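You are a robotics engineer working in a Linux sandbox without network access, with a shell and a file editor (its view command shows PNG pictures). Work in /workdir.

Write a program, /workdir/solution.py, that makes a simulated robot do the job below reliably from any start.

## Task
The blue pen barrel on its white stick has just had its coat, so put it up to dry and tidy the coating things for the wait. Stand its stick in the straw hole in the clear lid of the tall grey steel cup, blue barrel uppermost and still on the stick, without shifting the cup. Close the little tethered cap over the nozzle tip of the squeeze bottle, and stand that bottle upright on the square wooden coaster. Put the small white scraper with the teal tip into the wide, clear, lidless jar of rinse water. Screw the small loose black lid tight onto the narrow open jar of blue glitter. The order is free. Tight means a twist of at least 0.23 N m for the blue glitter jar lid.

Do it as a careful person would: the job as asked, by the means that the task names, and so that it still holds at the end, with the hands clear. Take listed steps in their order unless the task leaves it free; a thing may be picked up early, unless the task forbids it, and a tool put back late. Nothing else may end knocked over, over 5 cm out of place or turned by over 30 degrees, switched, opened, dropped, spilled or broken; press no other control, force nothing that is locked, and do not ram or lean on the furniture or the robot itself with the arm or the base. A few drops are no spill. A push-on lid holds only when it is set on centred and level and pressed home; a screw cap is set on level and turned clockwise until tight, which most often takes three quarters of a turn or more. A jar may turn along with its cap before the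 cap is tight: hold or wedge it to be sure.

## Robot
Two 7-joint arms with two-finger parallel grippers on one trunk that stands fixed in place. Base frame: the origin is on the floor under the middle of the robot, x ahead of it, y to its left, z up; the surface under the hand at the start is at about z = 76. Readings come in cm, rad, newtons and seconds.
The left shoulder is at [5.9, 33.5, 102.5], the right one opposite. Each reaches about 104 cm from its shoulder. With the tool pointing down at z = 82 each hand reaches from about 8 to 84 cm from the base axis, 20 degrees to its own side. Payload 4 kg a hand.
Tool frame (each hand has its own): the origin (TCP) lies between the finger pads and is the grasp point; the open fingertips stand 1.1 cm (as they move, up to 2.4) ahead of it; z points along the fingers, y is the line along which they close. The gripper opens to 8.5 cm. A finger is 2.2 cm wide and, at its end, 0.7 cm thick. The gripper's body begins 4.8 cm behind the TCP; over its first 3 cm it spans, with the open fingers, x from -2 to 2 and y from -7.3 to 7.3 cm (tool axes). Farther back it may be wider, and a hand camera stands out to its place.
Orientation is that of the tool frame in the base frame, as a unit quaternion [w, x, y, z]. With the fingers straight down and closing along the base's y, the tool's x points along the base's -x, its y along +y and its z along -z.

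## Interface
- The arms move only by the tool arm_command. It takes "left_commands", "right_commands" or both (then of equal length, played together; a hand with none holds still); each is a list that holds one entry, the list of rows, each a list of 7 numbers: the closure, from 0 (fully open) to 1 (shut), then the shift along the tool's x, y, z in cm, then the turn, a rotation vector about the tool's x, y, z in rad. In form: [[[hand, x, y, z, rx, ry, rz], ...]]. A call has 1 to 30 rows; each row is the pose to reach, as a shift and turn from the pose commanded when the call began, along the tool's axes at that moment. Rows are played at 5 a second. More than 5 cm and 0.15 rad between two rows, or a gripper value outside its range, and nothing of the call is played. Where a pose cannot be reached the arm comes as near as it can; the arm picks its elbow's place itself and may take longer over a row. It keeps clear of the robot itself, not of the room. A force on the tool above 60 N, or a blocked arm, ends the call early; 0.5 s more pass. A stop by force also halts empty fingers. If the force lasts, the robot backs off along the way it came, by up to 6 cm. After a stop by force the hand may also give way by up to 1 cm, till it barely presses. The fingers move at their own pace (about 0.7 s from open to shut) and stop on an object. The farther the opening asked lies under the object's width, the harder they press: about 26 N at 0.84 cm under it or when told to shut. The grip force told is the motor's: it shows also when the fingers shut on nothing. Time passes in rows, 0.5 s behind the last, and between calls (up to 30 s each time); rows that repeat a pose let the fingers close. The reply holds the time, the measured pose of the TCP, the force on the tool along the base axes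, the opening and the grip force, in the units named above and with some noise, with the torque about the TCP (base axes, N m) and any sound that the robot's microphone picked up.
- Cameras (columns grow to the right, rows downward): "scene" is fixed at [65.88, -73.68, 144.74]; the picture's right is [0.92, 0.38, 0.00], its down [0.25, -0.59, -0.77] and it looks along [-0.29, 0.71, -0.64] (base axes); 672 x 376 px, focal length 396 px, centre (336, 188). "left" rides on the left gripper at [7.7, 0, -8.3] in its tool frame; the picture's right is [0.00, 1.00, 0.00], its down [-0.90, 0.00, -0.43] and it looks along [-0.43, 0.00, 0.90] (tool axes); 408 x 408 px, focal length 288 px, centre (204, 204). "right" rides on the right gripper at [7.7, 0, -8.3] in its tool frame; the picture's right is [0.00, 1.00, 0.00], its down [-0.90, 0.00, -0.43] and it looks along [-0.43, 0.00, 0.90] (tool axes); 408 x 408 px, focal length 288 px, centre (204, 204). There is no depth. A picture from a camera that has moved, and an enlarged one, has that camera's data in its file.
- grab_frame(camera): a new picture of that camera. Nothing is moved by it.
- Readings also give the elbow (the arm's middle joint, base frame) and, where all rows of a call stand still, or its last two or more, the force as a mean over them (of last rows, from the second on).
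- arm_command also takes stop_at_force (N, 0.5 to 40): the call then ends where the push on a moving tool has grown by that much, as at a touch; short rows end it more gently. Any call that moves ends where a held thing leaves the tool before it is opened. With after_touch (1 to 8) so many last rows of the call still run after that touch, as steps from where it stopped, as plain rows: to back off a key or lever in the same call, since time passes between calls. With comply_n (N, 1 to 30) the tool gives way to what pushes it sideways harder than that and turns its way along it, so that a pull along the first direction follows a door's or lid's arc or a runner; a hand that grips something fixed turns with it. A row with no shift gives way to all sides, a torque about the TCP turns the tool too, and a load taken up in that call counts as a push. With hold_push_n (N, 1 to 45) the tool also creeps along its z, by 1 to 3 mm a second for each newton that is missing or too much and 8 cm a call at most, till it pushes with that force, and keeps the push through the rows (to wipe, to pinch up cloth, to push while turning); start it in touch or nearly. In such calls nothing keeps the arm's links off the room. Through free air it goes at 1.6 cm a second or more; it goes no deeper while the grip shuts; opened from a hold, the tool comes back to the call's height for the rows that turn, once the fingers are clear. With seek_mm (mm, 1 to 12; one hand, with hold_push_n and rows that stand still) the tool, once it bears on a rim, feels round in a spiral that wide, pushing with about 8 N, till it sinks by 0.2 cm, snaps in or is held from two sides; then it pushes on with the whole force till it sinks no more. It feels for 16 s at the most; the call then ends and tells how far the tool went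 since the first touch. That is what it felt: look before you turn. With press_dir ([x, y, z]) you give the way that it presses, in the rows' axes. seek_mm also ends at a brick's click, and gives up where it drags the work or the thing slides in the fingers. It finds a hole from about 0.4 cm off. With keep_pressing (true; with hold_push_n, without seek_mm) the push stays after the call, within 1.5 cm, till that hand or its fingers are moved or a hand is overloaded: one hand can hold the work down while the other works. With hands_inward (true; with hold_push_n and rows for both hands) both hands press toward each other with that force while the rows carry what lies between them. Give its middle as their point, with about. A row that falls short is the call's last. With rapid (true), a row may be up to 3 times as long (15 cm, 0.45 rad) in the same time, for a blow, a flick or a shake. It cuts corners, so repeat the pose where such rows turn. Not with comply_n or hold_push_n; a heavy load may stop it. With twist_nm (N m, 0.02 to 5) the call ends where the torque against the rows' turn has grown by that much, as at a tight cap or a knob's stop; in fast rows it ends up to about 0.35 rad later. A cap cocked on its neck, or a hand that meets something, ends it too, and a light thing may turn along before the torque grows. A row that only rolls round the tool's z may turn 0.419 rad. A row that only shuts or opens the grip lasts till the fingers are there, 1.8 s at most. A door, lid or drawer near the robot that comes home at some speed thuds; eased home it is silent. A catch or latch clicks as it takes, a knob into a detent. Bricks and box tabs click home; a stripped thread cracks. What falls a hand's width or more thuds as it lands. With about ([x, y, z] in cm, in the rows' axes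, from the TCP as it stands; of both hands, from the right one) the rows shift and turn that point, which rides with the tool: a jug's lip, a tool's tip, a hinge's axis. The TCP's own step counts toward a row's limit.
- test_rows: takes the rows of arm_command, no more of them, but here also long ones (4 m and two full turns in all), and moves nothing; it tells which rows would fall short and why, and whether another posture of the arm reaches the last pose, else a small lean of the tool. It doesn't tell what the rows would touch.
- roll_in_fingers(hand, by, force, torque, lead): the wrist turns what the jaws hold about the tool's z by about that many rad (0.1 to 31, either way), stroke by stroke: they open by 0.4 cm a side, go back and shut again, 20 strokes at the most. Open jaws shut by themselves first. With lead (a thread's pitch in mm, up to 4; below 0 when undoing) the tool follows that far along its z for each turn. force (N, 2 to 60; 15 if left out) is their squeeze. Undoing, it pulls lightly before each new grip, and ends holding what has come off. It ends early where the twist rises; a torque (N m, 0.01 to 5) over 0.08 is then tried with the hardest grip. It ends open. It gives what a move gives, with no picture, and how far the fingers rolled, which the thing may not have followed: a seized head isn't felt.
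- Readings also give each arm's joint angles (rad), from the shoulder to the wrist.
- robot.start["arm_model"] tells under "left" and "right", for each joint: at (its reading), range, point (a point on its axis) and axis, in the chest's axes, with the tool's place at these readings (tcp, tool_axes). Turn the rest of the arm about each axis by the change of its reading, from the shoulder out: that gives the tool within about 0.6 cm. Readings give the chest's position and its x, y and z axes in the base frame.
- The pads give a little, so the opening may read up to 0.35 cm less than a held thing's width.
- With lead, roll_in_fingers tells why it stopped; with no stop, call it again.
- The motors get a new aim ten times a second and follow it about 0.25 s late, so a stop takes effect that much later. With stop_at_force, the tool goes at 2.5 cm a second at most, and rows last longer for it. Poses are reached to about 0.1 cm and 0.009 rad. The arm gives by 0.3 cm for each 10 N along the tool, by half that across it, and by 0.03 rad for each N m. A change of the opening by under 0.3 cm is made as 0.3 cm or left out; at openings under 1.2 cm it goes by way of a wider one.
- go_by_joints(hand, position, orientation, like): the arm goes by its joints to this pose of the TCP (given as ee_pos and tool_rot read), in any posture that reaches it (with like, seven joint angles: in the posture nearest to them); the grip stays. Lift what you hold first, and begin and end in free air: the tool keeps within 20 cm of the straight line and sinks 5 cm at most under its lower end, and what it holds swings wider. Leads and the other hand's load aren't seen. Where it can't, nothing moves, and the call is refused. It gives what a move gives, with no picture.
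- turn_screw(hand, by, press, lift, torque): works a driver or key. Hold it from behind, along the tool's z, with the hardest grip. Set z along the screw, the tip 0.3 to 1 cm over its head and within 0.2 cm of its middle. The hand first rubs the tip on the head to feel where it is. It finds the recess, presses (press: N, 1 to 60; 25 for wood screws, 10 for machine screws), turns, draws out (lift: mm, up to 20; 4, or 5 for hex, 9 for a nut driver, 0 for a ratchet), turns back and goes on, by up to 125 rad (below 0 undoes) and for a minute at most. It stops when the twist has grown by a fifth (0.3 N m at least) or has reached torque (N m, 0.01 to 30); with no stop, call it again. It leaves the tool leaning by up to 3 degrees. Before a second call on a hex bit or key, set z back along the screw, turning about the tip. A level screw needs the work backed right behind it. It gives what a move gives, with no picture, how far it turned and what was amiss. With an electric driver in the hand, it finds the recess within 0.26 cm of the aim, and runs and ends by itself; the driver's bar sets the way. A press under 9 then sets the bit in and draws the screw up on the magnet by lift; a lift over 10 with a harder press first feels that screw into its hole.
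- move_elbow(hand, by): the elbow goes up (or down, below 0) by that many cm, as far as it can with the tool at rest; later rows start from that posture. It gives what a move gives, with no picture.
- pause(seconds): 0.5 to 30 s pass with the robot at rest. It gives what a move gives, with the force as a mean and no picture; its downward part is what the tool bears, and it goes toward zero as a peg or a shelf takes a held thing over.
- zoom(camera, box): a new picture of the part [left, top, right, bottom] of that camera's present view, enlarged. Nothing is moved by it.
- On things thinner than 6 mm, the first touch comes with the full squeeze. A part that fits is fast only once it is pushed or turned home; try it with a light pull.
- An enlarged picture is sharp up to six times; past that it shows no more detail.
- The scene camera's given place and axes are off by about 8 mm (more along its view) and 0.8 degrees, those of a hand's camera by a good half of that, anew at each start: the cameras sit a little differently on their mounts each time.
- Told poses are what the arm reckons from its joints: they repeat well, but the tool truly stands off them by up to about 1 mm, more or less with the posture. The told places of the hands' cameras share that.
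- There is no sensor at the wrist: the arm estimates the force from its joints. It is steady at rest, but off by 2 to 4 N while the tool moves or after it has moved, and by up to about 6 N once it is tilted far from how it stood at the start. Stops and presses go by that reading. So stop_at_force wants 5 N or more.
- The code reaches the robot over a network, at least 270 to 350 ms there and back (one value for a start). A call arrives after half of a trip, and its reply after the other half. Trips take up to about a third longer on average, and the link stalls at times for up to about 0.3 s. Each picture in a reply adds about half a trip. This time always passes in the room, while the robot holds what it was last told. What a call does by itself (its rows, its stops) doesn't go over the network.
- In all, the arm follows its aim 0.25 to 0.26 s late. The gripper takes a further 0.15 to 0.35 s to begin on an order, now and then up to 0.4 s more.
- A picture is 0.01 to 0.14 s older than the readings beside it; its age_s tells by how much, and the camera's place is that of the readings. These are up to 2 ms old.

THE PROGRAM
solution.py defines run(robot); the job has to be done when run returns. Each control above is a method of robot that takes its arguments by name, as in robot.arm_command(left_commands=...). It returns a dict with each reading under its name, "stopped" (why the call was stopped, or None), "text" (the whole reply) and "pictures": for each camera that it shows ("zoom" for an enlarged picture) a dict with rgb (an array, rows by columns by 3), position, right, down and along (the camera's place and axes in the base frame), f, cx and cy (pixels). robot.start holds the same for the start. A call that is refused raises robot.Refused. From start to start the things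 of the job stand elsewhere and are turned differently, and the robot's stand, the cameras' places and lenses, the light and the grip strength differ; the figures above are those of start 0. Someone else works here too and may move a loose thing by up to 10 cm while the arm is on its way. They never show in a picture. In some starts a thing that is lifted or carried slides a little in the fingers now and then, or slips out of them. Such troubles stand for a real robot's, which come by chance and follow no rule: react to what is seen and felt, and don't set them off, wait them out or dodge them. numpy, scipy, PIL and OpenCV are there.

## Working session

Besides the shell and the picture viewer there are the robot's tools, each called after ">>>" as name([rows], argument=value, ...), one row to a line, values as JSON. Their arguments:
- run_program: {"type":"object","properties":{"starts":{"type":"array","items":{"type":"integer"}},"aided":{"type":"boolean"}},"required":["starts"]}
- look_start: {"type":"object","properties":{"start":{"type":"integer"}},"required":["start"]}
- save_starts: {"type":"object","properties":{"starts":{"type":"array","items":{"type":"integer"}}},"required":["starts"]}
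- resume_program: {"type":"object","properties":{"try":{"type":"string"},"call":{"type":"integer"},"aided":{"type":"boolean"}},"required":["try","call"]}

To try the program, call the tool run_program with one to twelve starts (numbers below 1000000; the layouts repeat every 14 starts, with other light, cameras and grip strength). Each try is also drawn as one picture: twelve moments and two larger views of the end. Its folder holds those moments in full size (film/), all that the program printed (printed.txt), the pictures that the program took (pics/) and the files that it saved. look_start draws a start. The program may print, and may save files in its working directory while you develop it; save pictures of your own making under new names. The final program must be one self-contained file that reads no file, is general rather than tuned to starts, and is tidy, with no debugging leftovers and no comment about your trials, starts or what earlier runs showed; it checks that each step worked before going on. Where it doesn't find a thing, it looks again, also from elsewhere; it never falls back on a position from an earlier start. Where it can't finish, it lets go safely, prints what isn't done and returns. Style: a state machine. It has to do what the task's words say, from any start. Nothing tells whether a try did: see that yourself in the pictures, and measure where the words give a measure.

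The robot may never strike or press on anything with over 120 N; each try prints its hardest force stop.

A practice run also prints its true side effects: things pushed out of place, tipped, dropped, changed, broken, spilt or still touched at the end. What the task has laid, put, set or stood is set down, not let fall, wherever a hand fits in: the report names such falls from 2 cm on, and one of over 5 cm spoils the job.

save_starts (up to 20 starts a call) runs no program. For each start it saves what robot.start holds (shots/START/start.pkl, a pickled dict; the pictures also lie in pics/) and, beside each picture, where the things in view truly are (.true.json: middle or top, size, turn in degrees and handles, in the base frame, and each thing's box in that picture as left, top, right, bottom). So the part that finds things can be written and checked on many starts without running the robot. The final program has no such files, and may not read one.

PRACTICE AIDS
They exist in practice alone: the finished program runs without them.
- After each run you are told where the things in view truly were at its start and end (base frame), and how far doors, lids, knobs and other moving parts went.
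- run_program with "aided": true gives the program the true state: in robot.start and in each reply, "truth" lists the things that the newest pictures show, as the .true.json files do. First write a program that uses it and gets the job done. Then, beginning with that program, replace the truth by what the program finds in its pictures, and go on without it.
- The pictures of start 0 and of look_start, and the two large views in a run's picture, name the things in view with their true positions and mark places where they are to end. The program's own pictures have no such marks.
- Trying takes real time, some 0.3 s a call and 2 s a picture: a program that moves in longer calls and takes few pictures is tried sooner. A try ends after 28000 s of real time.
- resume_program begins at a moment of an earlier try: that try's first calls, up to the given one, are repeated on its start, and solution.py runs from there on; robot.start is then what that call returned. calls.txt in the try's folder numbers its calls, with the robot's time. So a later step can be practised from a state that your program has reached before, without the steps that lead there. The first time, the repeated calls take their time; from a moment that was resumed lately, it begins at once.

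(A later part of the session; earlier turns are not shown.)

>>> run_program(starts=[43,44,45,46,47,48,49,50,51,52,53,54])

```text
start 43: the program ran to its end; ended at 853 s after 303 calls; force stops 0; side effects: coaster was pushed out of place; picture: runs/016_start43/film.png
truly, at the start (base frame, cm): bottle tip cap middle [60.6, -9.3, 94.4], turned to 72.0 degrees (shut 0.0, open 100.0); squeeze bottle middle [58.4, -7.7, 84.2], turned 158.0 degrees; wooden coaster middle [60.3, 11.5, 76.5], turned -13.0 degrees; silicone scraper middle [27.7, 15.1, 76.5], turned -177.0 degrees; rinse water jar middle [32.9, 29.1, 80.5], turned 158.0 degrees; blue glitter jar middle [41.8, 31.4, 79.7], turned -148.0 degrees; pen stick middle [55.0, -28.2, 76.7], turned 127.0 degrees; tumbler middle [57.0, -56.9, 85.8], turned -83.0 degrees; left turner arm middle [55.2, -42.1, 85.8], turned to 0.0 degrees (shut 0.0, open 360.0); right turner arm middle [64.9, -55.9, 85.8], turned to -0.0 degrees (shut 0.0, open 360.0); clear cup lid middle [43.0, -9.6, 93.2], turned -90.0 degrees; crumpled paper scrap middle [44.3, -7.1, 88.7], turned -142.0 degrees; crumpled paper scrap middle [40.2, -8.9, 89.0], turned -51.0 degrees; blue glitter jar lid middle [44.0, 20.0, 76.6], turned -90.0 degrees
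truly, at the end (base frame, cm): bottle tip cap middle [60.6, 16.5, 96.2], turned to -0.0 degrees (shut 0.0, open 100.0); squeeze bottle middle [60.2, 16.5, 85.0], turned -167.0 degrees; wooden coaster middle [60.0, 16.7, 76.5], turned 8.0 degrees; silicone scraper middle [33.0, 29.1, 81.3], turned -56.0 degrees; rinse water jar middle [32.9, 29.1, 80.5], turned 158.0 degrees; blue glitter jar middle [41.4, 31.0, 79.7], turned -157.0 degrees; pen stick middle [43.1, -10.3, 93.3], turned -151.0 degrees; blue glitter jar lid middle [41.4, 31.0, 83.1], turned -65.0 degrees; tumbler middle [57.0, -56.9, 85.8], turned -83.0 degrees; left turner arm middle [55.2, -42.1, 85.8], turned to 0.0 degrees (shut 0.0, open 360.0); top-coated pen barrel middle [43.4, -10.7, 106.3], turned -151.0 degrees; right turner arm middle [64.9, -55.9, 85.8], turned to -0.0 degrees (shut 0.0, open 360.0)
truly, parts that move: bottle tip cap turns from 0 (shut) to 100 (open) degrees: 72 at the start, -0 to 72 on the way, -0 at the end; left turner arm turns from 0 (shut) to 360 (open) degrees: 0 at the start, 0 to 0 on the way, 0 at the end; right turner arm turns from 0 (shut) to 360 (open) degrees: -0 at the start, -0 to -0 on the way, -0 at the end; stand pole slides from 0 (shut) to 130 (open) mm: 0.1 at the start, 0.1 to 0.1 on the way, 0.1 at the end; stand twist clutch turns from 0 (shut) to 90 (open) degrees: 0 at the start, 0 to 0 on the way, 0 at the end; phone holder turns from 0 (shut) to 80 (open) degrees: 0 at the start, 0 to 0 on the way, 0 at the end; heat gun button slides from 0 (shut) to 2 (open) mm: -0 at the start, -0 to -0 on the way, -0 at the end; phone holder jaw slides from 0 (shut) to 28 (open) mm: -0 at the start, -0 to -0 on the way, -0 at the end
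Trouble in 'check' (stand the squeeze bottle on the coaster): the bottle does not show on the coaster
Done: put the scraper into the jar of rinse water
Done: screw the black lid tight onto the glitter jar
Done: close the tip cap of the squeeze bottle
Done: stand the squeeze bottle on the coaster
Done: stand the pen's stick in the straw hole of the cup
clock 853.0 calls 303 pics 83

start 44: the program ran to its end; ended at 576 s after 207 calls; force stops 0; side effects: none; picture: runs/016_start44/film.png
truly, at the start (base frame, cm): bottle tip cap middle [63.8, -0.1, 94.4], turned to 72.0 degrees (shut 0.0, open 100.0); squeeze bottle middle [65.3, -2.4, 84.2], turned -43.0 degrees; wooden coaster middle [69.4, 16.0, 76.5], turned 76.0 degrees; silicone scraper middle [34.5, -8.3, 76.5], turned 81.0 degrees; rinse water jar middle [29.3, 41.1, 80.5], turned 136.0 degrees; blue glitter jar middle [46.1, 10.9, 79.7], turned 143.0 degrees; pen stick middle [60.0, -23.2, 76.7], turned 127.0 degrees; clear cup lid middle [48.0, -4.6, 93.2], turned -90.0 degrees; crumpled paper scrap middle [44.9, -6.0, 89.0], turned -7.0 degrees; crumpled paper scrap middle [45.2, -3.9, 89.0], turned -51.0 degrees; crumpled paper scrap middle [46.8, -2.4, 89.1], turned 116.0 degrees; crumpled paper scrap middle [49.3, -7.9, 88.7], turned -26.0 degrees; crumpled paper scrap middle [49.3, -2.1, 88.7], turned -142.0 degrees; crumpled paper scrap middle [50.2, -7.2, 87.2], turned 175.0 degrees; crumpled paper scrap middle [50.3, -2.7, 87.3], turned 159.0 degrees; crumpled paper scrap middle [51.0, -5.9, 86.2], turned 179.0 degrees
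truly, at the end (base frame, cm): bottle tip cap middle [69.1, 16.3, 96.2], turned to -0.0 degrees (shut 0.0, open 100.0); squeeze bottle middle [69.5, 16.2, 85.0], turned -4.0 degrees; wooden coaster middle [69.4, 16.0, 76.5], turned 76.0 degrees; silicone scraper middle [29.3, 41.2, 81.3], turned -31.0 degrees; rinse water jar middle [29.3, 41.1, 80.5], turned 136.0 degrees; blue glitter jar middle [46.0, 10.9, 79.7], turned 135.0 degrees; pen stick middle [47.9, -5.2, 93.3], turned -171.0 degrees; tumbler middle [62.0, -51.9, 85.8], turned -83.0 degrees; left turner arm middle [60.2, -37.0, 85.8], turned to 0.0 degrees (shut 0.0, open 360.0)
truly, parts that move: bottle tip cap turns from 0 (shut) to 100 (open) degrees: 72 at the start, 0 to 72 on the way, -0 at the end; left turner arm turns from 0 (shut) to 360 (open) degrees: 0 at the start, 0 to 0 on the way, 0 at the end; stand pole slides from 0 (shut) to 130 (open) mm: 0.1 at the start, 0.1 to 0.1 on the way, 0.1 at the end; heat gun button slides from 0 (shut) to 2 (open) mm: -0 at the start, -0 to -0 on the way, -0 at the end; stand twist clutch turns from 0 (shut) to 90 (open) degrees: 0 at the start, 0 to 0 on the way, 0 at the end; phone holder turns from 0 (shut) to 80 (open) degrees: 0 at the start, 0 to 0 on the way, 0 at the end; phone holder jaw slides from 0 (shut) to 28 (open) mm: -0 at the start, -0 to -0 on the way, -0 at the end
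Done: put the scraper into the jar of rinse water
Done: screw the black lid tight onto the glitter jar
Done: close the tip cap of the squeeze bottle
Done: stand the squeeze bottle on the coaster
Done: stand the pen's stick in the straw hole of the cup
clock 575.8 calls 207 pics 54

start 45: the program ran to its end; ended at 663 s after 234 calls; force stops 0; side effects: none; picture: runs/016_start45/film.png
truly, at the start (base frame, cm): bottle tip cap middle [67.6, -11.7, 94.4], turned to 72.0 degrees (shut 0.0, open 100.0); squeeze bottle middle [69.8, -10.1, 84.2], turned 49.0 degrees; wooden coaster middle [66.1, 9.1, 76.5], turned 97.0 degrees; silicone scraper middle [31.3, 8.0, 76.5], turned 26.0 degrees; rinse water jar middle [22.7, 31.3, 80.5], turned 179.0 degrees; blue glitter jar middle [34.3, -9.8, 79.7], turned -91.0 degrees; pen stick middle [55.0, -28.2, 76.7], turned 127.0 degrees; drying cup straw hole top [43.0, -10.0, 83.9], turned -90.0 degrees; clear cup lid middle [43.0, -9.6, 93.2], turned -90.0 degrees; crumpled paper scrap middle [44.3, -12.9, 88.7], turned -26.0 degrees; crumpled paper scrap middle [41.8, -13.0, 88.6], turned -119.0 degrees; crumpled paper scrap middle [39.9, -11.0, 89.0], turned -7.0 degrees; crumpled paper scrap middle [40.2, -8.9, 89.0], turned -51.0 degrees; crumpled paper scrap middle [41.8, -7.4, 89.1], turned 116.0 degrees; crumpled paper scrap middle [40.5, -12.0, 87.6], turned -124.0 degrees; crumpled paper scrap middle [43.1, -13.2, 87.3], turned 100.0 degrees
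truly, at the end (base frame, cm): bottle tip cap middle [66.1, 9.0, 96.2], turned to -0.0 degrees (shut 0.0, open 100.0); squeeze bottle middle [66.4, 9.2, 85.0], turned 50.0 degrees; wooden coaster middle [66.1, 9.1, 76.5], turned 97.0 degrees; silicone scraper middle [22.8, 31.4, 81.3], turned -38.0 degrees; rinse water jar middle [22.7, 31.3, 80.5], turned 179.0 degrees; blue glitter jar middle [33.8, -7.7, 79.7], turned -97.0 degrees; pen stick middle [43.3, -10.1, 93.3], turned -152.0 degrees; tumbler middle [57.0, -56.9, 85.8], turned -83.0 degrees; left turner arm middle [55.2, -42.1, 85.8], turned to 0.0 degrees (shut 0.0, open 360.0); top-coated pen barrel middle [43.6, -10.4, 106.3], turned -152.0 degrees; right turner arm middle [64.9, -55.9, 85.8], turned to -0.0 degrees (shut 0.0, open 360.0)
truly, parts that move: bottle tip cap turns from 0 (shut) to 100 (open) degrees: 72 at the start, -0 to 72 on the way, -0 at the end; left turner arm turns from 0 (shut) to 360 (open) degrees: 0 at the start, 0 to 0 on the way, 0 at the end; right turner arm turns from 0 (shut) to 360 (open) degrees: -0 at the start, -0 to -0 on the way, -0 at the end; heat gun button slides from 0 (shut) to 2 (open) mm: -0 at the start, -0 to -0 on the way, -0 at the end; stand pole slides from 0 (shut) to 130 (open) mm: 0.1 at the start, 0.1 to 0.1 on the way, 0.1 at the end; stand twist clutch turns from 0 (shut) to 90 (open) degrees: 0 at the start, 0 to 0 on the way, 0 at the end; phone holder turns from 0 (shut) to 80 (open) degrees: 0 at the start, 0 to 0 on the way, 0 at the end
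Done: put the scraper into the jar of rinse water
Done: screw the black lid tight onto the glitter jar
Done: close the tip cap of the squeeze bottle
Done: stand the squeeze bottle on the coaster
Done: stand the pen's stick in the straw hole of the cup
clock 663.0 calls 234 pics 61

start 46: the program ran to its end; ended at 612 s after 214 calls; force stops 0; side effects: none; picture: runs/016_start46/film.png
truly, at the start (base frame, cm): bottle tip cap middle [75.2, 15.5, 94.4], turned to 72.0 degrees (shut 0.0, open 100.0); squeeze bottle middle [74.0, 13.1, 84.2], turned -103.0 degrees; wooden coaster middle [61.5, -4.9, 76.5], turned 125.0 degrees; silicone scraper middle [44.7, 10.7, 76.5], turned 19.0 degrees; rinse water jar middle [41.5, 37.0, 80.5], turned 159.0 degrees; blue glitter jar middle [30.6, 0.9, 79.7], turned -167.0 degrees; pen stick middle [55.0, -28.2, 76.7], turned 127.0 degrees; clear cup lid middle [43.0, -9.6, 93.2], turned -90.0 degrees; crumpled paper scrap middle [44.3, -12.9, 88.7], turned -26.0 degrees; crumpled paper scrap middle [41.8, -12.9, 88.6], turned -119.0 degrees; crumpled paper scrap middle [39.9, -11.0, 89.0], turned -7.0 degrees; crumpled paper scrap middle [40.2, -8.9, 89.0], turned -51.0 degrees; crumpled paper scrap middle [41.8, -7.4, 89.1], turned 116.0 degrees; crumpled paper scrap middle [43.1, -13.2, 87.3], turned 100.0 degrees; crumpled paper scrap middle [40.6, -12.0, 87.6], turned -124.0 degrees; crumpled paper scrap middle [44.3, -7.1, 88.7], turned -142.0 degrees
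truly, at the end (base frame, cm): bottle tip cap middle [61.8, -4.9, 96.2], turned to -0.0 degrees (shut 0.0, open 100.0); squeeze bottle middle [61.5, -5.1, 85.0], turned -123.0 degrees; wooden coaster middle [61.5, -4.9, 76.5], turned 125.0 degrees; silicone scraper middle [41.2, 36.8, 81.2], turned -61.0 degrees; rinse water jar middle [41.5, 37.0, 80.5], turned 159.0 degrees; blue glitter jar middle [30.6, 0.9, 79.7], turned -169.0 degrees; pen stick middle [42.7, -9.5, 93.3], turned -150.0 degrees; tumbler middle [57.0, -56.9, 85.8], turned -83.0 degrees; left turner arm middle [55.2, -42.0, 85.8], turned to 0.0 degrees (shut 0.0, open 360.0); top-coated pen barrel middle [42.8, -9.5, 106.3], turned -150.0 degrees; right turner arm middle [64.9, -55.9, 85.8], turned to -0.0 degrees (shut 0.0, open 360.0)
truly, parts that move: bottle tip cap turns from 0 (shut) to 100 (open) degrees: 72 at the start, -0 to 72 on the way, -0 at the end; left turner arm turns from 0 (shut) to 360 (open) degrees: 0 at the start, 0 to 0 on the way, 0 at the end; right turner arm turns from 0 (shut) to 360 (open) degrees: -0 at the start, -0 to -0 on the way, -0 at the end; phone holder turns from 0 (shut) to 80 (open) degrees: 0 at the start, 0 to 0 on the way, 0 at the end; phone holder jaw slides from 0 (shut) to 28 (open) mm: -0 at the start, -0 to -0 on the way, -0 at the end; stand pole slides from 0 (shut) to 130 (open) mm: 0.1 at the start, 0.1 to 0.1 on the way, 0.1 at the end; heat gun button slides from 0 (shut) to 2 (open) mm: -0 at the start, -0 to -0 on the way, -0 at the end; work lamp head turns from 0 (shut) to 45 (open) degrees: 0 at the start, 0 to 0 on the way, 0 at the end
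Done: put the scraper into the jar of rinse water
Done: screw the black lid tight onto the glitter jar
Done: close the tip cap of the squeeze bottle
Done: stand the squeeze bottle on the coaster
Done: stand the pen's stick in the straw hole of the cup
clock 612.3 calls 214 pics 58

start 47: the program ran to its end; ended at 587 s after 212 calls; force stops 0; side effects: none; picture: runs/016_start47/film.png
truly, at the start (base frame, cm): bottle tip cap middle [65.1, -5.4, 94.4], turned to 72.0 degrees (shut 0.0, open 100.0); squeeze bottle middle [63.6, -7.7, 84.2], turned -110.0 degrees; wooden coaster middle [63.9, 12.1, 76.5], turned -21.0 degrees; silicone scraper middle [42.2, 10.3, 76.5], turned 78.0 degrees; rinse water jar middle [28.2, 42.2, 80.5], turned -27.0 degrees; blue glitter jar middle [30.2, -6.2, 79.7], turned -164.0 degrees; pen stick middle [55.0, -28.2, 76.7], turned 127.0 degrees; clear cup lid middle [43.0, -9.6, 93.2], turned -90.0 degrees; crumpled paper scrap middle [39.9, -11.0, 89.0], turned -7.0 degrees; crumpled paper scrap middle [40.2, -8.9, 89.0], turned -51.0 degrees; crumpled paper scrap middle [41.8, -13.0, 88.6], turned -119.0 degrees; crumpled paper scrap middle [41.8, -7.4, 89.1], turned 116.0 degrees; crumpled paper scrap middle [44.3, -12.9, 88.7], turned -26.0 degrees; crumpled paper scrap middle [44.3, -7.1, 88.7], turned -142.0 degrees; crumpled paper scrap middle [42.8, -6.8, 87.6], turned 100.0 degrees; crumpled paper scrap middle [45.2, -12.3, 87.2], turned 175.0 degrees
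truly, at the end (base frame, cm): bottle tip cap middle [63.9, 12.7, 96.2], turned to -0.0 degrees (shut 0.0, open 100.0); squeeze bottle middle [63.8, 12.3, 85.0], turned -90.0 degrees; wooden coaster middle [63.9, 12.1, 76.5], turned -21.0 degrees; silicone scraper middle [28.4, 42.6, 81.3], turned -44.0 degrees; rinse water jar middle [28.2, 42.2, 80.5], turned -27.0 degrees; blue glitter jar middle [30.3, -6.2, 79.7], turned -177.0 degrees; pen stick middle [43.1, -10.0, 93.3], turned -150.0 degrees; tumbler middle [57.0, -56.9, 85.8], turned -83.0 degrees; left turner arm middle [55.2, -42.1, 85.8], turned to 0.0 degrees (shut 0.0, open 360.0); top-coated pen barrel middle [43.1, -10.0, 106.3], turned -150.0 degrees; right turner arm middle [64.9, -55.9, 85.8], turned to -0.0 degrees (shut 0.0, open 360.0)
truly, parts that move: bottle tip cap turns from 0 (shut) to 100 (open) degrees: 72 at the start, 0 to 72 on the way, -0 at the end; left turner arm turns from 0 (shut) to 360 (open) degrees: 0 at the start, 0 to 0 on the way, 0 at the end; right turner arm turns from 0 (shut) to 360 (open) degrees: -0 at the start, -0 to -0 on the way, -0 at the end; stand pole slides from 0 (shut) to 130 (open) mm: 0.1 at the start, 0.1 to 0.1 on the way, 0.1 at the end; stand twist clutch turns from 0 (shut) to 90 (open) degrees: 0 at the start, 0 to 0 on the way, 0 at the end; heat gun button slides from 0 (shut) to 2 (open) mm: -0 at the start, -0 to -0 on the way, -0 at the end; phone holder turns from 0 (shut) to 80 (open) degrees: 0 at the start, 0 to 0 on the way, 0 at the end; phone holder jaw slides from 0 (shut) to 28 (open) mm: -0 at the start, -0 to -0 on the way, -0 at the end
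Done: put the scraper into the jar of rinse water
Done: screw the black lid tight onto the glitter jar
Done: close the tip cap of the squeeze bottle
Done: stand the squeeze bottle on the coaster
Done: stand the pen's stick in the straw hole of the cup
clock 586.9 calls 212 pics 54

start 48: the program ran to its end; ended at 613 s after 212 calls; force stops 0; side effects: none; picture: runs/016_start48/film.png
truly, at the start (base frame, cm): bottle tip cap middle [78.2, 9.6, 94.4], turned to 72.0 degrees (shut 0.0, open 100.0); squeeze bottle middle [78.2, 12.3, 84.2], turned 105.0 degrees; wooden coaster middle [64.8, 4.1, 76.5], turned 40.0 degrees; silicone scraper middle [38.8, 1.7, 76.5], turned 124.0 degrees; rinse water jar middle [30.9, 30.6, 80.5], turned -142.0 degrees; blue glitter jar middle [37.9, 12.1, 79.7], turned -122.0 degrees; pen stick middle [60.0, -28.2, 76.7], turned 127.0 degrees; clear cup lid middle [48.0, -9.6, 93.2], turned -90.0 degrees; crumpled paper scrap middle [44.9, -11.0, 89.0], turned -7.0 degrees; crumpled paper scrap middle [45.2, -8.9, 89.0], turned -51.0 degrees; crumpled paper scrap middle [46.8, -7.4, 89.1], turned 116.0 degrees; crumpled paper scrap middle [46.8, -13.0, 88.6], turned -119.0 degrees; crumpled paper scrap middle [49.3, -7.1, 88.7], turned -142.0 degrees; crumpled paper scrap middle [49.3, -12.9, 88.7], turned -26.0 degrees; crumpled paper scrap middle [48.1, -13.2, 87.3], turned 100.0 degrees; crumpled paper scrap middle [50.3, -7.7, 87.3], turned 159.0 degrees
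truly, at the end (base frame, cm): bottle tip cap middle [64.7, 3.7, 96.2], turned to -0.0 degrees (shut 0.0, open 100.0); squeeze bottle middle [64.7, 4.1, 85.0], turned 105.0 degrees; wooden coaster middle [64.8, 4.1, 76.5], turned 40.0 degrees; silicone scraper middle [30.8, 30.5, 81.3], turned 102.0 degrees; rinse water jar middle [30.9, 30.6, 80.5], turned -142.0 degrees; blue glitter jar middle [38.0, 12.1, 79.7], turned -123.0 degrees; pen stick middle [48.1, -10.3, 93.3], turned -172.0 degrees; tumbler middle [62.0, -56.9, 85.8], turned -83.0 degrees; left turner arm middle [60.2, -42.1, 85.8], turned to 0.0 degrees (shut 0.0, open 360.0); top-coated pen barrel middle [48.2, -10.7, 106.3], turned -172.0 degrees
truly, parts that move: bottle tip cap turns from 0 (shut) to 100 (open) degrees: 72 at the start, 0 to 72 on the way, -0 at the end; left turner arm turns from 0 (shut) to 360 (open) degrees: 0 at the start, 0 to 0 on the way, 0 at the end; heat gun button slides from 0 (shut) to 2 (open) mm: -0 at the start, -0 to -0 on the way, -0 at the end; stand pole slides from 0 (shut) to 130 (open) mm: 0.1 at the start, 0.1 to 0.1 on the way, 0.1 at the end; stand twist clutch turns from 0 (shut) to 90 (open) degrees: 0 at the start, 0 to 0 on the way, 0 at the end; phone holder turns from 0 (shut) to 80 (open) degrees: 0 at the start, 0 to 0 on the way, 0 at the end; phone holder jaw slides from 0 (shut) to 28 (open) mm: -0 at the start, -0 to -0 on the way, -0 at the end
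Done: put the scraper into the jar of rinse water
Done: screw the black lid tight onto the glitter jar
Done: close the tip cap of the squeeze bottle
Done: stand the squeeze bottle on the coaster
Done: stand the pen's stick in the straw hole of the cup
clock 613.1 calls 212 pics 57

start 49: the program ran to its end; ended at 652 s after 230 calls; force stops 0; side effects: none; picture: runs/016_start49/film.png
truly, at the start (base frame, cm): bottle tip cap middle [66.4, -2.8, 94.4], turned to 72.0 degrees (shut 0.0, open 100.0); squeeze bottle middle [64.0, -4.1, 84.2], turned -136.0 degrees; wooden coaster middle [59.8, 12.8, 76.5], turned 97.0 degrees; silicone scraper middle [26.9, 7.0, 76.5], turned 72.0 degrees; rinse water jar middle [25.1, 25.8, 80.5], turned -61.0 degrees; blue glitter jar middle [34.7, 8.9, 79.7], turned -140.0 degrees; pen stick middle [55.0, -28.2, 76.7], turned 127.0 degrees; drying cup straw hole top [43.0, -10.0, 83.9], turned -90.0 degrees; clear cup lid middle [43.0, -9.6, 93.2], turned -90.0 degrees; crumpled paper scrap middle [44.3, -12.9, 88.7], turned -26.0 degrees; crumpled paper scrap middle [41.8, -7.4, 89.1], turned 116.0 degrees; crumpled paper scrap middle [39.9, -11.0, 89.0], turned -7.0 degrees; crumpled paper scrap middle [40.2, -8.9, 89.0], turned -51.0 degrees; crumpled paper scrap middle [41.8, -13.0, 88.6], turned -119.0 degrees; crumpled paper scrap middle [44.3, -7.1, 88.7], turned -142.0 degrees; crumpled paper scrap middle [40.5, -12.0, 87.6], turned -124.0 degrees
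truly, at the end (base frame, cm): bottle tip cap middle [59.8, 13.1, 96.2], turned to -0.0 degrees (shut 0.0, open 100.0); squeeze bottle middle [59.6, 12.8, 85.0], turned -116.0 degrees; wooden coaster middle [59.8, 12.8, 76.5], turned 97.0 degrees; silicone scraper middle [25.4, 26.3, 81.3], turned -55.0 degrees; rinse water jar middle [25.1, 25.8, 80.5], turned -61.0 degrees; blue glitter jar middle [34.6, 8.7, 79.7], turned -147.0 degrees; pen stick middle [43.1, -10.0, 93.3], turned -160.0 degrees; tumbler middle [57.0, -56.9, 85.8], turned -83.0 degrees; left turner arm middle [55.2, -42.1, 85.8], turned to 0.0 degrees (shut 0.0, open 360.0); top-coated pen barrel middle [43.1, -10.1, 106.3], turned -160.0 degrees; right turner arm middle [64.9, -55.9, 85.8], turned to -0.0 degrees (shut 0.0, open 360.0)
truly, parts that move: bottle tip cap turns from 0 (shut) to 100 (open) degrees: 72 at the start, -0 to 72 on the way, -0 at the end; left turner arm turns from 0 (shut) to 360 (open) degrees: 0 at the start, 0 to 0 on the way, 0 at the end; right turner arm turns from 0 (shut) to 360 (open) degrees: -0 at the start, -0 to -0 on the way, -0 at the end; stand pole slides from 0 (shut) to 130 (open) mm: 0.1 at the start, 0.1 to 0.1 on the way, 0.1 at the end; phone holder turns from 0 (shut) to 80 (open) degrees: 0 at the start, 0 to 0 on the way, 0 at the end; stand twist clutch turns from 0 (shut) to 90 (open) degrees: 0 at the start, 0 to 0 on the way, 0 at the end; heat gun button slides from 0 (shut) to 2 (open) mm: -0 at the start, -0 to -0 on the way, -0 at the end; phone holder jaw slides from 0 (shut) to 28 (open) mm: -0 at the start, -0 to -0 on the way, -0 at the end
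Done: put the scraper into the jar of rinse water
Done: screw the black lid tight onto the glitter jar
Done: close the tip cap of the squeeze bottle
Done: stand the squeeze bottle on the coaster
Done: stand the pen's stick in the straw hole of the cup
clock 651.7 calls 230 pics 59

start 50: the program ran to its end; ended at 599 s after 207 calls; force stops 0; side effects: none; picture: runs/016_start50/film.png
truly, at the start (base frame, cm): bottle tip cap middle [54.9, -9.8, 94.4], turned to 72.0 degrees (shut 0.0, open 100.0); squeeze bottle middle [57.6, -9.6, 84.2], turned 17.0 degrees; wooden coaster middle [60.8, 2.5, 76.5], turned 178.0 degrees; silicone scraper middle [25.2, 12.4, 76.5], turned -26.0 degrees; rinse water jar middle [33.5, 46.5, 80.5], turned -54.0 degrees; blue glitter jar middle [35.5, 0.4, 79.7], turned 104.0 degrees; pen stick middle [55.0, -28.2, 76.7], turned 127.0 degrees; blue glitter jar lid middle [44.0, 20.0, 76.6], turned -90.0 degrees; clear cup lid middle [43.0, -9.6, 93.2], turned -90.0 degrees; tumbler middle [57.0, -56.9, 85.8], turned -83.0 degrees; tile coaster middle [54.5, 28.5, 76.4], turned -86.0 degrees; left turner arm middle [55.2, -42.1, 85.8], turned to 0.0 degrees (shut 0.0, open 360.0); nozzle cap middle [57.6, -9.6, 93.5], turned 17.0 degrees; steel drying cup middle [43.0, -10.0, 84.6], turned -90.0 degrees; medicine cup middle [65.5, 24.0, 78.0], turned -60.0 degrees; right turner arm middle [64.9, -55.9, 85.8], turned to -0.0 degrees (shut 0.0, open 360.0)
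truly, at the end (base frame, cm): bottle tip cap middle [60.4, 2.6, 96.2], turned to -0.0 degrees (shut 0.0, open 100.0); squeeze bottle middle [60.8, 2.6, 85.0], turned 18.0 degrees; wooden coaster middle [60.8, 2.5, 76.5], turned 178.0 degrees; silicone scraper middle [33.7, 46.7, 81.3], turned -62.0 degrees; rinse water jar middle [33.5, 46.5, 80.5], turned -54.0 degrees; blue glitter jar middle [35.3, 0.5, 79.7], turned 82.0 degrees; pen stick middle [43.3, -10.1, 93.3], turned -150.0 degrees; tumbler middle [57.0, -56.9, 85.8], turned -83.0 degrees; left turner arm middle [55.2, -42.1, 85.8], turned to 0.0 degrees (shut 0.0, open 360.0); top-coated pen barrel middle [43.8, -10.5, 106.3], turned -150.0 degrees; right turner arm middle [64.9, -55.9, 85.8], turned to -0.0 degrees (shut 0.0, open 360.0)
truly, parts that move: bottle tip cap turns from 0 (shut) to 100 (open) degrees: 72 at the start, 0 to 72 on the way, -0 at the end; left turner arm turns from 0 (shut) to 360 (open) degrees: 0 at the start, 0 to 0 on the way, 0 at the end; right turner arm turns from 0 (shut) to 360 (open) degrees: -0 at the start, -0 to -0 on the way, -0 at the end; scale tare button slides from 0 (shut) to 2 (open) mm: -0 at the start, -0 to -0 on the way, -0 at the end; phone holder turns from 0 (shut) to 80 (open) degrees: 0 at the start, 0 to 0 on the way, 0 at the end; stand pole slides from 0 (shut) to 130 (open) mm: 0.1 at the start, 0.1 to 0.1 on the way, 0.1 at the end; phone holder jaw slides from 0 (shut) to 28 (open) mm: -0 at the start, -0 to -0 on the way, -0 at the end; stand twist clutch turns from 0 (shut) to 90 (open) degrees: 0 at the start, 0 to 0 on the way, 0 at the end
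Done: put the scraper into the jar of rinse water
Done: screw the black lid tight onto the glitter jar
Done: close the tip cap of the squeeze bottle
Done: stand the squeeze bottle on the coaster
Done: stand the pen's stick in the straw hole of the cup
clock 598.8 calls 207 pics 54

start 51: the program ran to its end; ended at 659 s after 240 calls; force stops 0; side effects: none; picture: runs/016_start51/film.png
truly, at the start (base frame, cm): bottle tip cap middle [61.5, -7.7, 94.4], turned to 72.0 degrees (shut 0.0, open 100.0); squeeze bottle middle [60.0, -10.0, 84.2], turned -109.0 degrees; wooden coaster middle [60.5, 9.4, 76.5], turned -145.0 degrees; silicone scraper middle [33.6, 16.9, 76.5], turned -153.0 degrees; rinse water jar middle [34.6, 44.7, 80.5], turned 60.0 degrees; blue glitter jar middle [32.9, -3.8, 79.7], turned 65.0 degrees; pen stick middle [55.0, -28.2, 76.7], turned 127.0 degrees; drying cup straw hole top [43.0, -10.0, 83.9], turned -90.0 degrees; clear cup lid middle [43.0, -9.6, 93.2], turned -90.0 degrees; crumpled paper scrap middle [39.9, -11.0, 89.0], turned -7.0 degrees; crumpled paper scrap middle [40.2, -8.9, 89.0], turned -51.0 degrees; crumpled paper scrap middle [41.8, -13.0, 88.6], turned -119.0 degrees; crumpled paper scrap middle [44.3, -7.1, 88.7], turned -142.0 degrees; crumpled paper scrap middle [41.8, -7.4, 89.1], turned 116.0 degrees; crumpled paper scrap middle [44.3, -12.9, 88.7], turned -26.0 degrees; crumpled paper scrap middle [42.8, -6.8, 87.6], turned 100.0 degrees
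truly, at the end (base frame, cm): bottle tip cap middle [60.5, 9.7, 96.2], turned to -0.0 degrees (shut 0.0, open 100.0); squeeze bottle middle [60.6, 9.3, 85.0], turned -69.0 degrees; wooden coaster middle [60.5, 9.4, 76.5], turned -145.0 degrees; silicone scraper middle [34.7, 44.8, 81.3], turned -36.0 degrees; rinse water jar middle [34.6, 44.7, 80.5], turned 60.0 degrees; blue glitter jar middle [33.1, -3.3, 79.7], turned 62.0 degrees; pen stick middle [43.2, -10.2, 93.3], turned -151.0 degrees; tumbler middle [57.0, -56.9, 85.8], turned -83.0 degrees; left turner arm middle [55.2, -42.1, 85.8], turned to 0.0 degrees (shut 0.0, open 360.0); top-coated pen barrel middle [43.6, -10.5, 106.3], turned -151.0 degrees; right turner arm middle [64.9, -55.9, 85.8], turned to -0.0 degrees (shut 0.0, open 360.0)
truly, parts that move: bottle tip cap turns from 0 (shut) to 100 (open) degrees: 72 at the start, -0 to 72 on the way, -0 at the end; left turner arm turns from 0 (shut) to 360 (open) degrees: 0 at the start, 0 to 0 on the way, 0 at the end; right turner arm turns from 0 (shut) to 360 (open) degrees: -0 at the start, -0 to -0 on the way, -0 at the end; stand pole slides from 0 (shut) to 130 (open) mm: 0.1 at the start, 0.1 to 0.1 on the way, 0.1 at the end; stand twist clutch turns from 0 (shut) to 90 (open) degrees: 0 at the start, 0 to 0 on the way, 0 at the end; heat gun button slides from 0 (shut) to 2 (open) mm: -0 at the start, -0 to -0 on the way, -0 at the end
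Done: put the scraper into the jar of rinse water
Done: screw the black lid tight onto the glitter jar
Done: close the tip cap of the squeeze bottle
Done: stand the squeeze bottle on the coaster
Done: stand the pen's stick in the straw hole of the cup
clock 658.7 calls 240 pics 61

start 52: the program ran to its end; ended at 565 s after 199 calls; force stops 0; side effects: none; picture: runs/016_start52/film.png
truly, at the start (base frame, cm): bottle tip cap middle [73.3, -2.9, 94.4], turned to 72.0 degrees (shut 0.0, open 100.0); squeeze bottle middle [71.8, -5.2, 84.2], turned -109.0 degrees; wooden coaster middle [65.2, 5.3, 76.5], turned 88.0 degrees; silicone scraper middle [37.6, 6.9, 76.5], turned -91.0 degrees; rinse water jar middle [29.4, 29.1, 80.5], turned -179.0 degrees; blue glitter jar middle [24.9, -5.7, 79.7], turned 41.0 degrees; pen stick middle [55.0, -33.2, 76.7], turned 127.0 degrees; drying cup straw hole top [43.0, -15.0, 83.9], turned -90.0 degrees; clear cup lid middle [43.0, -14.6, 93.2], turned -90.0 degrees; crumpled paper scrap middle [40.2, -13.9, 89.0], turned -51.0 degrees; crumpled paper scrap middle [41.8, -12.4, 89.1], turned 116.0 degrees; crumpled paper scrap middle [41.8, -18.0, 88.6], turned -119.0 degrees; crumpled paper scrap middle [44.3, -17.9, 88.7], turned -26.0 degrees; crumpled paper scrap middle [44.3, -12.1, 88.7], turned -142.0 degrees; crumpled paper scrap middle [43.1, -18.2, 87.3], turned 100.0 degrees; crumpled paper scrap middle [45.2, -17.3, 87.2], turned 175.0 degrees
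truly, at the end (base frame, cm): bottle tip cap middle [65.5, 5.3, 96.2], turned to -0.0 degrees (shut 0.0, open 100.0); squeeze bottle middle [65.3, 5.0, 85.0], turned -108.0 degrees; wooden coaster middle [65.2, 5.3, 76.5], turned 88.0 degrees; silicone scraper middle [29.4, 29.1, 81.2], turned -51.0 degrees; rinse water jar middle [29.4, 29.1, 80.5], turned -179.0 degrees; blue glitter jar middle [25.0, -5.7, 79.7], turned 42.0 degrees; pen stick middle [43.1, -15.3, 93.3], turned -166.0 degrees; left turner arm middle [55.2, -47.1, 85.8], turned to 0.0 degrees (shut 0.0, open 360.0); top-coated pen barrel middle [43.0, -15.9, 106.3], turned -166.0 degrees; tumbler middle [57.0, -61.9, 85.8], turned -83.0 degrees; crumpled paper scrap middle [41.8, -17.9, 88.7], turned -120.0 degrees; clear cup lid middle [43.0, -14.6, 93.2], turned -90.0 degrees; crumpled paper scrap middle [39.9, -16.1, 89.1], turned -5.0 degrees; crumpled paper scrap middle [44.3, -18.0, 88.7], turned -23.0 degrees; crumpled paper scrap middle [43.1, -18.2, 87.3], turned 104.0 degrees; crumpled paper scrap middle [45.2, -17.3, 87.3], turned 168.0 degrees
truly, parts that move: bottle tip cap turns from 0 (shut) to 100 (open) degrees: 72 at the start, 0 to 72 on the way, -0 at the end; left turner arm turns from 0 (shut) to 360 (open) degrees: 0 at the start, 0 to 0 on the way, 0 at the end; right turner arm turns from 0 (shut) to 360 (open) degrees: -0 at the start, -0 to -0 on the way, -0 at the end; stand pole slides from 0 (shut) to 130 (open) mm: 0.1 at the start, 0.1 to 0.1 on the way, 0.1 at the end; stand twist clutch turns from 0 (shut) to 90 (open) degrees: 0 at the start, 0 to 0 on the way, 0 at the end; phone holder turns from 0 (shut) to 80 (open) degrees: 0 at the start, 0 to 0 on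 the way, 0 at the end; phone holder jaw slides from 0 (shut) to 28 (open) mm: -0 at the start, -0 to -0 on the way, -0 at the end; heat gun button slides from 0 (shut) to 2 (open) mm: -0 at the start, -0 to -0 on the way, -0 at the end
Done: put the scraper into the jar of rinse water
Done: screw the black lid tight onto the glitter jar
Done: close the tip cap of the squeeze bottle
Done: stand the squeeze bottle on the coaster
Done: stand the pen's stick in the straw hole of the cup
clock 565.2 calls 199 pics 54

start 53: the program ran to its end; ended at 671 s after 232 calls; force stops 0; side effects: none; picture: runs/016_start53/film.png
truly, at the start (base frame, cm): bottle tip cap middle [69.2, 1.7, 94.4], turned to 72.0 degrees (shut 0.0, open 100.0); squeeze bottle middle [71.9, 2.0, 84.2], turned 20.0 degrees; wooden coaster middle [60.0, 7.8, 76.5], turned -100.0 degrees; silicone scraper middle [28.0, 12.5, 76.5], turned -75.0 degrees; rinse water jar middle [35.8, 54.0, 80.5], turned -178.0 degrees; blue glitter jar middle [32.6, -0.1, 79.7], turned 4.0 degrees; pen stick middle [55.0, -23.2, 76.7], turned 127.0 degrees; drying cup straw hole top [43.0, -5.0, 83.9], turned -90.0 degrees; clear cup lid middle [43.0, -4.6, 93.2], turned -90.0 degrees; crumpled paper scrap middle [39.9, -6.0, 89.0], turned -7.0 degrees; crumpled paper scrap middle [41.8, -8.0, 88.6], turned -119.0 degrees; crumpled paper scrap middle [40.2, -3.9, 89.0], turned -51.0 degrees; crumpled paper scrap middle [44.3, -7.9, 88.7], turned -26.0 degrees; crumpled paper scrap middle [41.8, -2.4, 89.1], turned 116.0 degrees; crumpled paper scrap middle [44.3, -2.1, 88.7], turned -142.0 degrees; crumpled paper scrap middle [45.2, -7.3, 87.2], turned 175.0 degrees
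truly, at the end (base frame, cm): bottle tip cap middle [59.7, 8.1, 96.2], turned to -0.0 degrees (shut 0.0, open 100.0); squeeze bottle middle [60.0, 7.8, 85.0], turned -20.0 degrees; wooden coaster middle [60.0, 7.8, 76.5], turned -100.0 degrees; silicone scraper middle [36.4, 52.9, 81.2], turned 78.0 degrees; rinse water jar middle [35.9, 53.7, 80.5], turned -177.0 degrees; blue glitter jar middle [32.6, 0.5, 79.7], turned 4.0 degrees; pen stick middle [43.1, -5.3, 93.3], turned -160.0 degrees; tumbler middle [57.0, -51.9, 85.8], turned -83.0 degrees; left turner arm middle [55.2, -37.1, 85.8], turned to 0.0 degrees (shut 0.0, open 360.0); right turner arm middle [64.9, -50.9, 85.8], turned to -0.0 degrees (shut 0.0, open 360.0)
truly, parts that move: bottle tip cap turns from 0 (shut) to 100 (open) degrees: 72 at the start, 0 to 72 on the way, -0 at the end; left turner arm turns from 0 (shut) to 360 (open) degrees: 0 at the start, 0 to 0 on the way, 0 at the end; right turner arm turns from 0 (shut) to 360 (open) degrees: -0 at the start, -0 to -0 on the way, -0 at the end; stand pole slides from 0 (shut) to 130 (open) mm: 0.1 at the start, 0.1 to 0.1 on the way, 0.1 at the end; phone holder turns from 0 (shut) to 80 (open) degrees: 0 at the start, 0 to 0 on the way, 0 at the end; scale tare button slides from 0 (shut) to 2 (open) mm: -0 at the start, -0 to -0 on the way, -0 at the end; heat gun button slides from 0 (shut) to 2 (open) mm: -0 at the start, -0 to -0 on the way, -0 at the end; stand twist clutch turns from 0 (shut) to 90 (open) degrees: 0 at the start, 0 to 0 on the way, 0 at the end
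Done: put the scraper into the jar of rinse water
Done: screw the black lid tight onto the glitter jar
Done: close the tip cap of the squeeze bottle
Done: stand the squeeze bottle on the coaster
Done: stand the pen's stick in the straw hole of the cup
clock 671.3 calls 232 pics 61

start 54: the program ran to its end; ended at 560 s after 195 calls; force stops 0; side effects: none; picture: runs/016_start54/film.png
truly, at the start (base frame, cm): bottle tip cap middle [73.4, 11.5, 94.4], turned to 72.0 degrees (shut 0.0, open 100.0); squeeze bottle middle [72.1, 13.9, 84.2], turned 132.0 degrees; wooden coaster middle [59.7, 4.3, 76.5], turned -159.0 degrees; silicone scraper middle [30.2, -2.8, 76.5], turned 168.0 degrees; rinse water jar middle [43.5, 6.2, 80.5], turned 159.0 degrees; blue glitter jar middle [33.2, 11.3, 79.7], turned 177.0 degrees; pen stick middle [55.0, -28.2, 76.7], turned 127.0 degrees; drying cup straw hole top [43.0, -10.0, 83.9], turned -90.0 degrees; clear cup lid middle [43.0, -9.6, 93.2], turned -90.0 degrees; crumpled paper scrap middle [40.2, -8.9, 89.0], turned -51.0 degrees; crumpled paper scrap middle [41.8, -13.0, 88.6], turned -119.0 degrees; crumpled paper scrap middle [41.8, -7.4, 89.1], turned 116.0 degrees; crumpled paper scrap middle [44.3, -12.9, 88.7], turned -26.0 degrees; crumpled paper scrap middle [44.3, -7.1, 88.7], turned -142.0 degrees; crumpled paper scrap middle [43.1, -13.2, 87.3], turned 100.0 degrees; crumpled paper scrap middle [42.8, -6.8, 87.6], turned 100.0 degrees
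truly, at the end (base frame, cm): bottle tip cap middle [59.9, 3.8, 96.2], turned to -0.0 degrees (shut 0.0, open 100.0); squeeze bottle middle [59.7, 4.2, 85.0], turned 132.0 degrees; wooden coaster middle [59.7, 4.3, 76.5], turned -159.0 degrees; silicone scraper middle [43.3, 6.1, 81.3], turned -146.0 degrees; rinse water jar middle [43.5, 6.2, 80.5], turned 159.0 degrees; blue glitter jar middle [33.2, 11.3, 79.7], turned 176.0 degrees; pen stick middle [42.9, -10.3, 93.3], turned -156.0 degrees; tumbler middle [57.0, -56.9, 85.8], turned -83.0 degrees; left turner arm middle [55.2, -42.1, 85.8], turned to 0.0 degrees (shut 0.0, open 360.0); top-coated pen barrel middle [42.8, -10.8, 106.3], turned -156.0 degrees; right turner arm middle [64.9, -55.9, 85.8], turned to -0.0 degrees (shut 0.0, open 360.0)
truly, parts that move: bottle tip cap turns from 0 (shut) to 100 (open) degrees: 72 at the start, -0 to 72 on the way, -0 at the end; left turner arm turns from 0 (shut) to 360 (open) degrees: 0 at the start, 0 to 0 on the way, 0 at the end; stand pole slides from 0 (shut) to 130 (open) mm: 0.1 at the start, 0.1 to 0.1 on the way, 0.1 at the end; stand twist clutch turns from 0 (shut) to 90 (open) degrees: 0 at the start, 0 to 0 on the way, 0 at the end; phone holder turns from 0 (shut) to 80 (open) degrees: 0 at the start, 0 to 0 on the way, 0 at the end; phone holder jaw slides from 0 (shut) to 28 (open) mm: -0 at the start, -0 to -0 on the way, -0 at the end; heat gun button slides from 0 (shut) to 2 (open) mm: -0 at the start, -0 to -0 on the way, -0 at the end; right turner arm turns from 0 (shut) to 360 (open) degrees: -0 at the start, -0 to -0 on the way, -0 at the end
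Done: put the scraper into the jar of rinse water
Done: screw the black lid tight onto the glitter jar
Done: close the tip cap of the squeeze bottle
Done: stand the squeeze bottle on the coaster
Done: stand the pen's stick in the straw hole of the cup
clock 559.8 calls 195 pics 54
```

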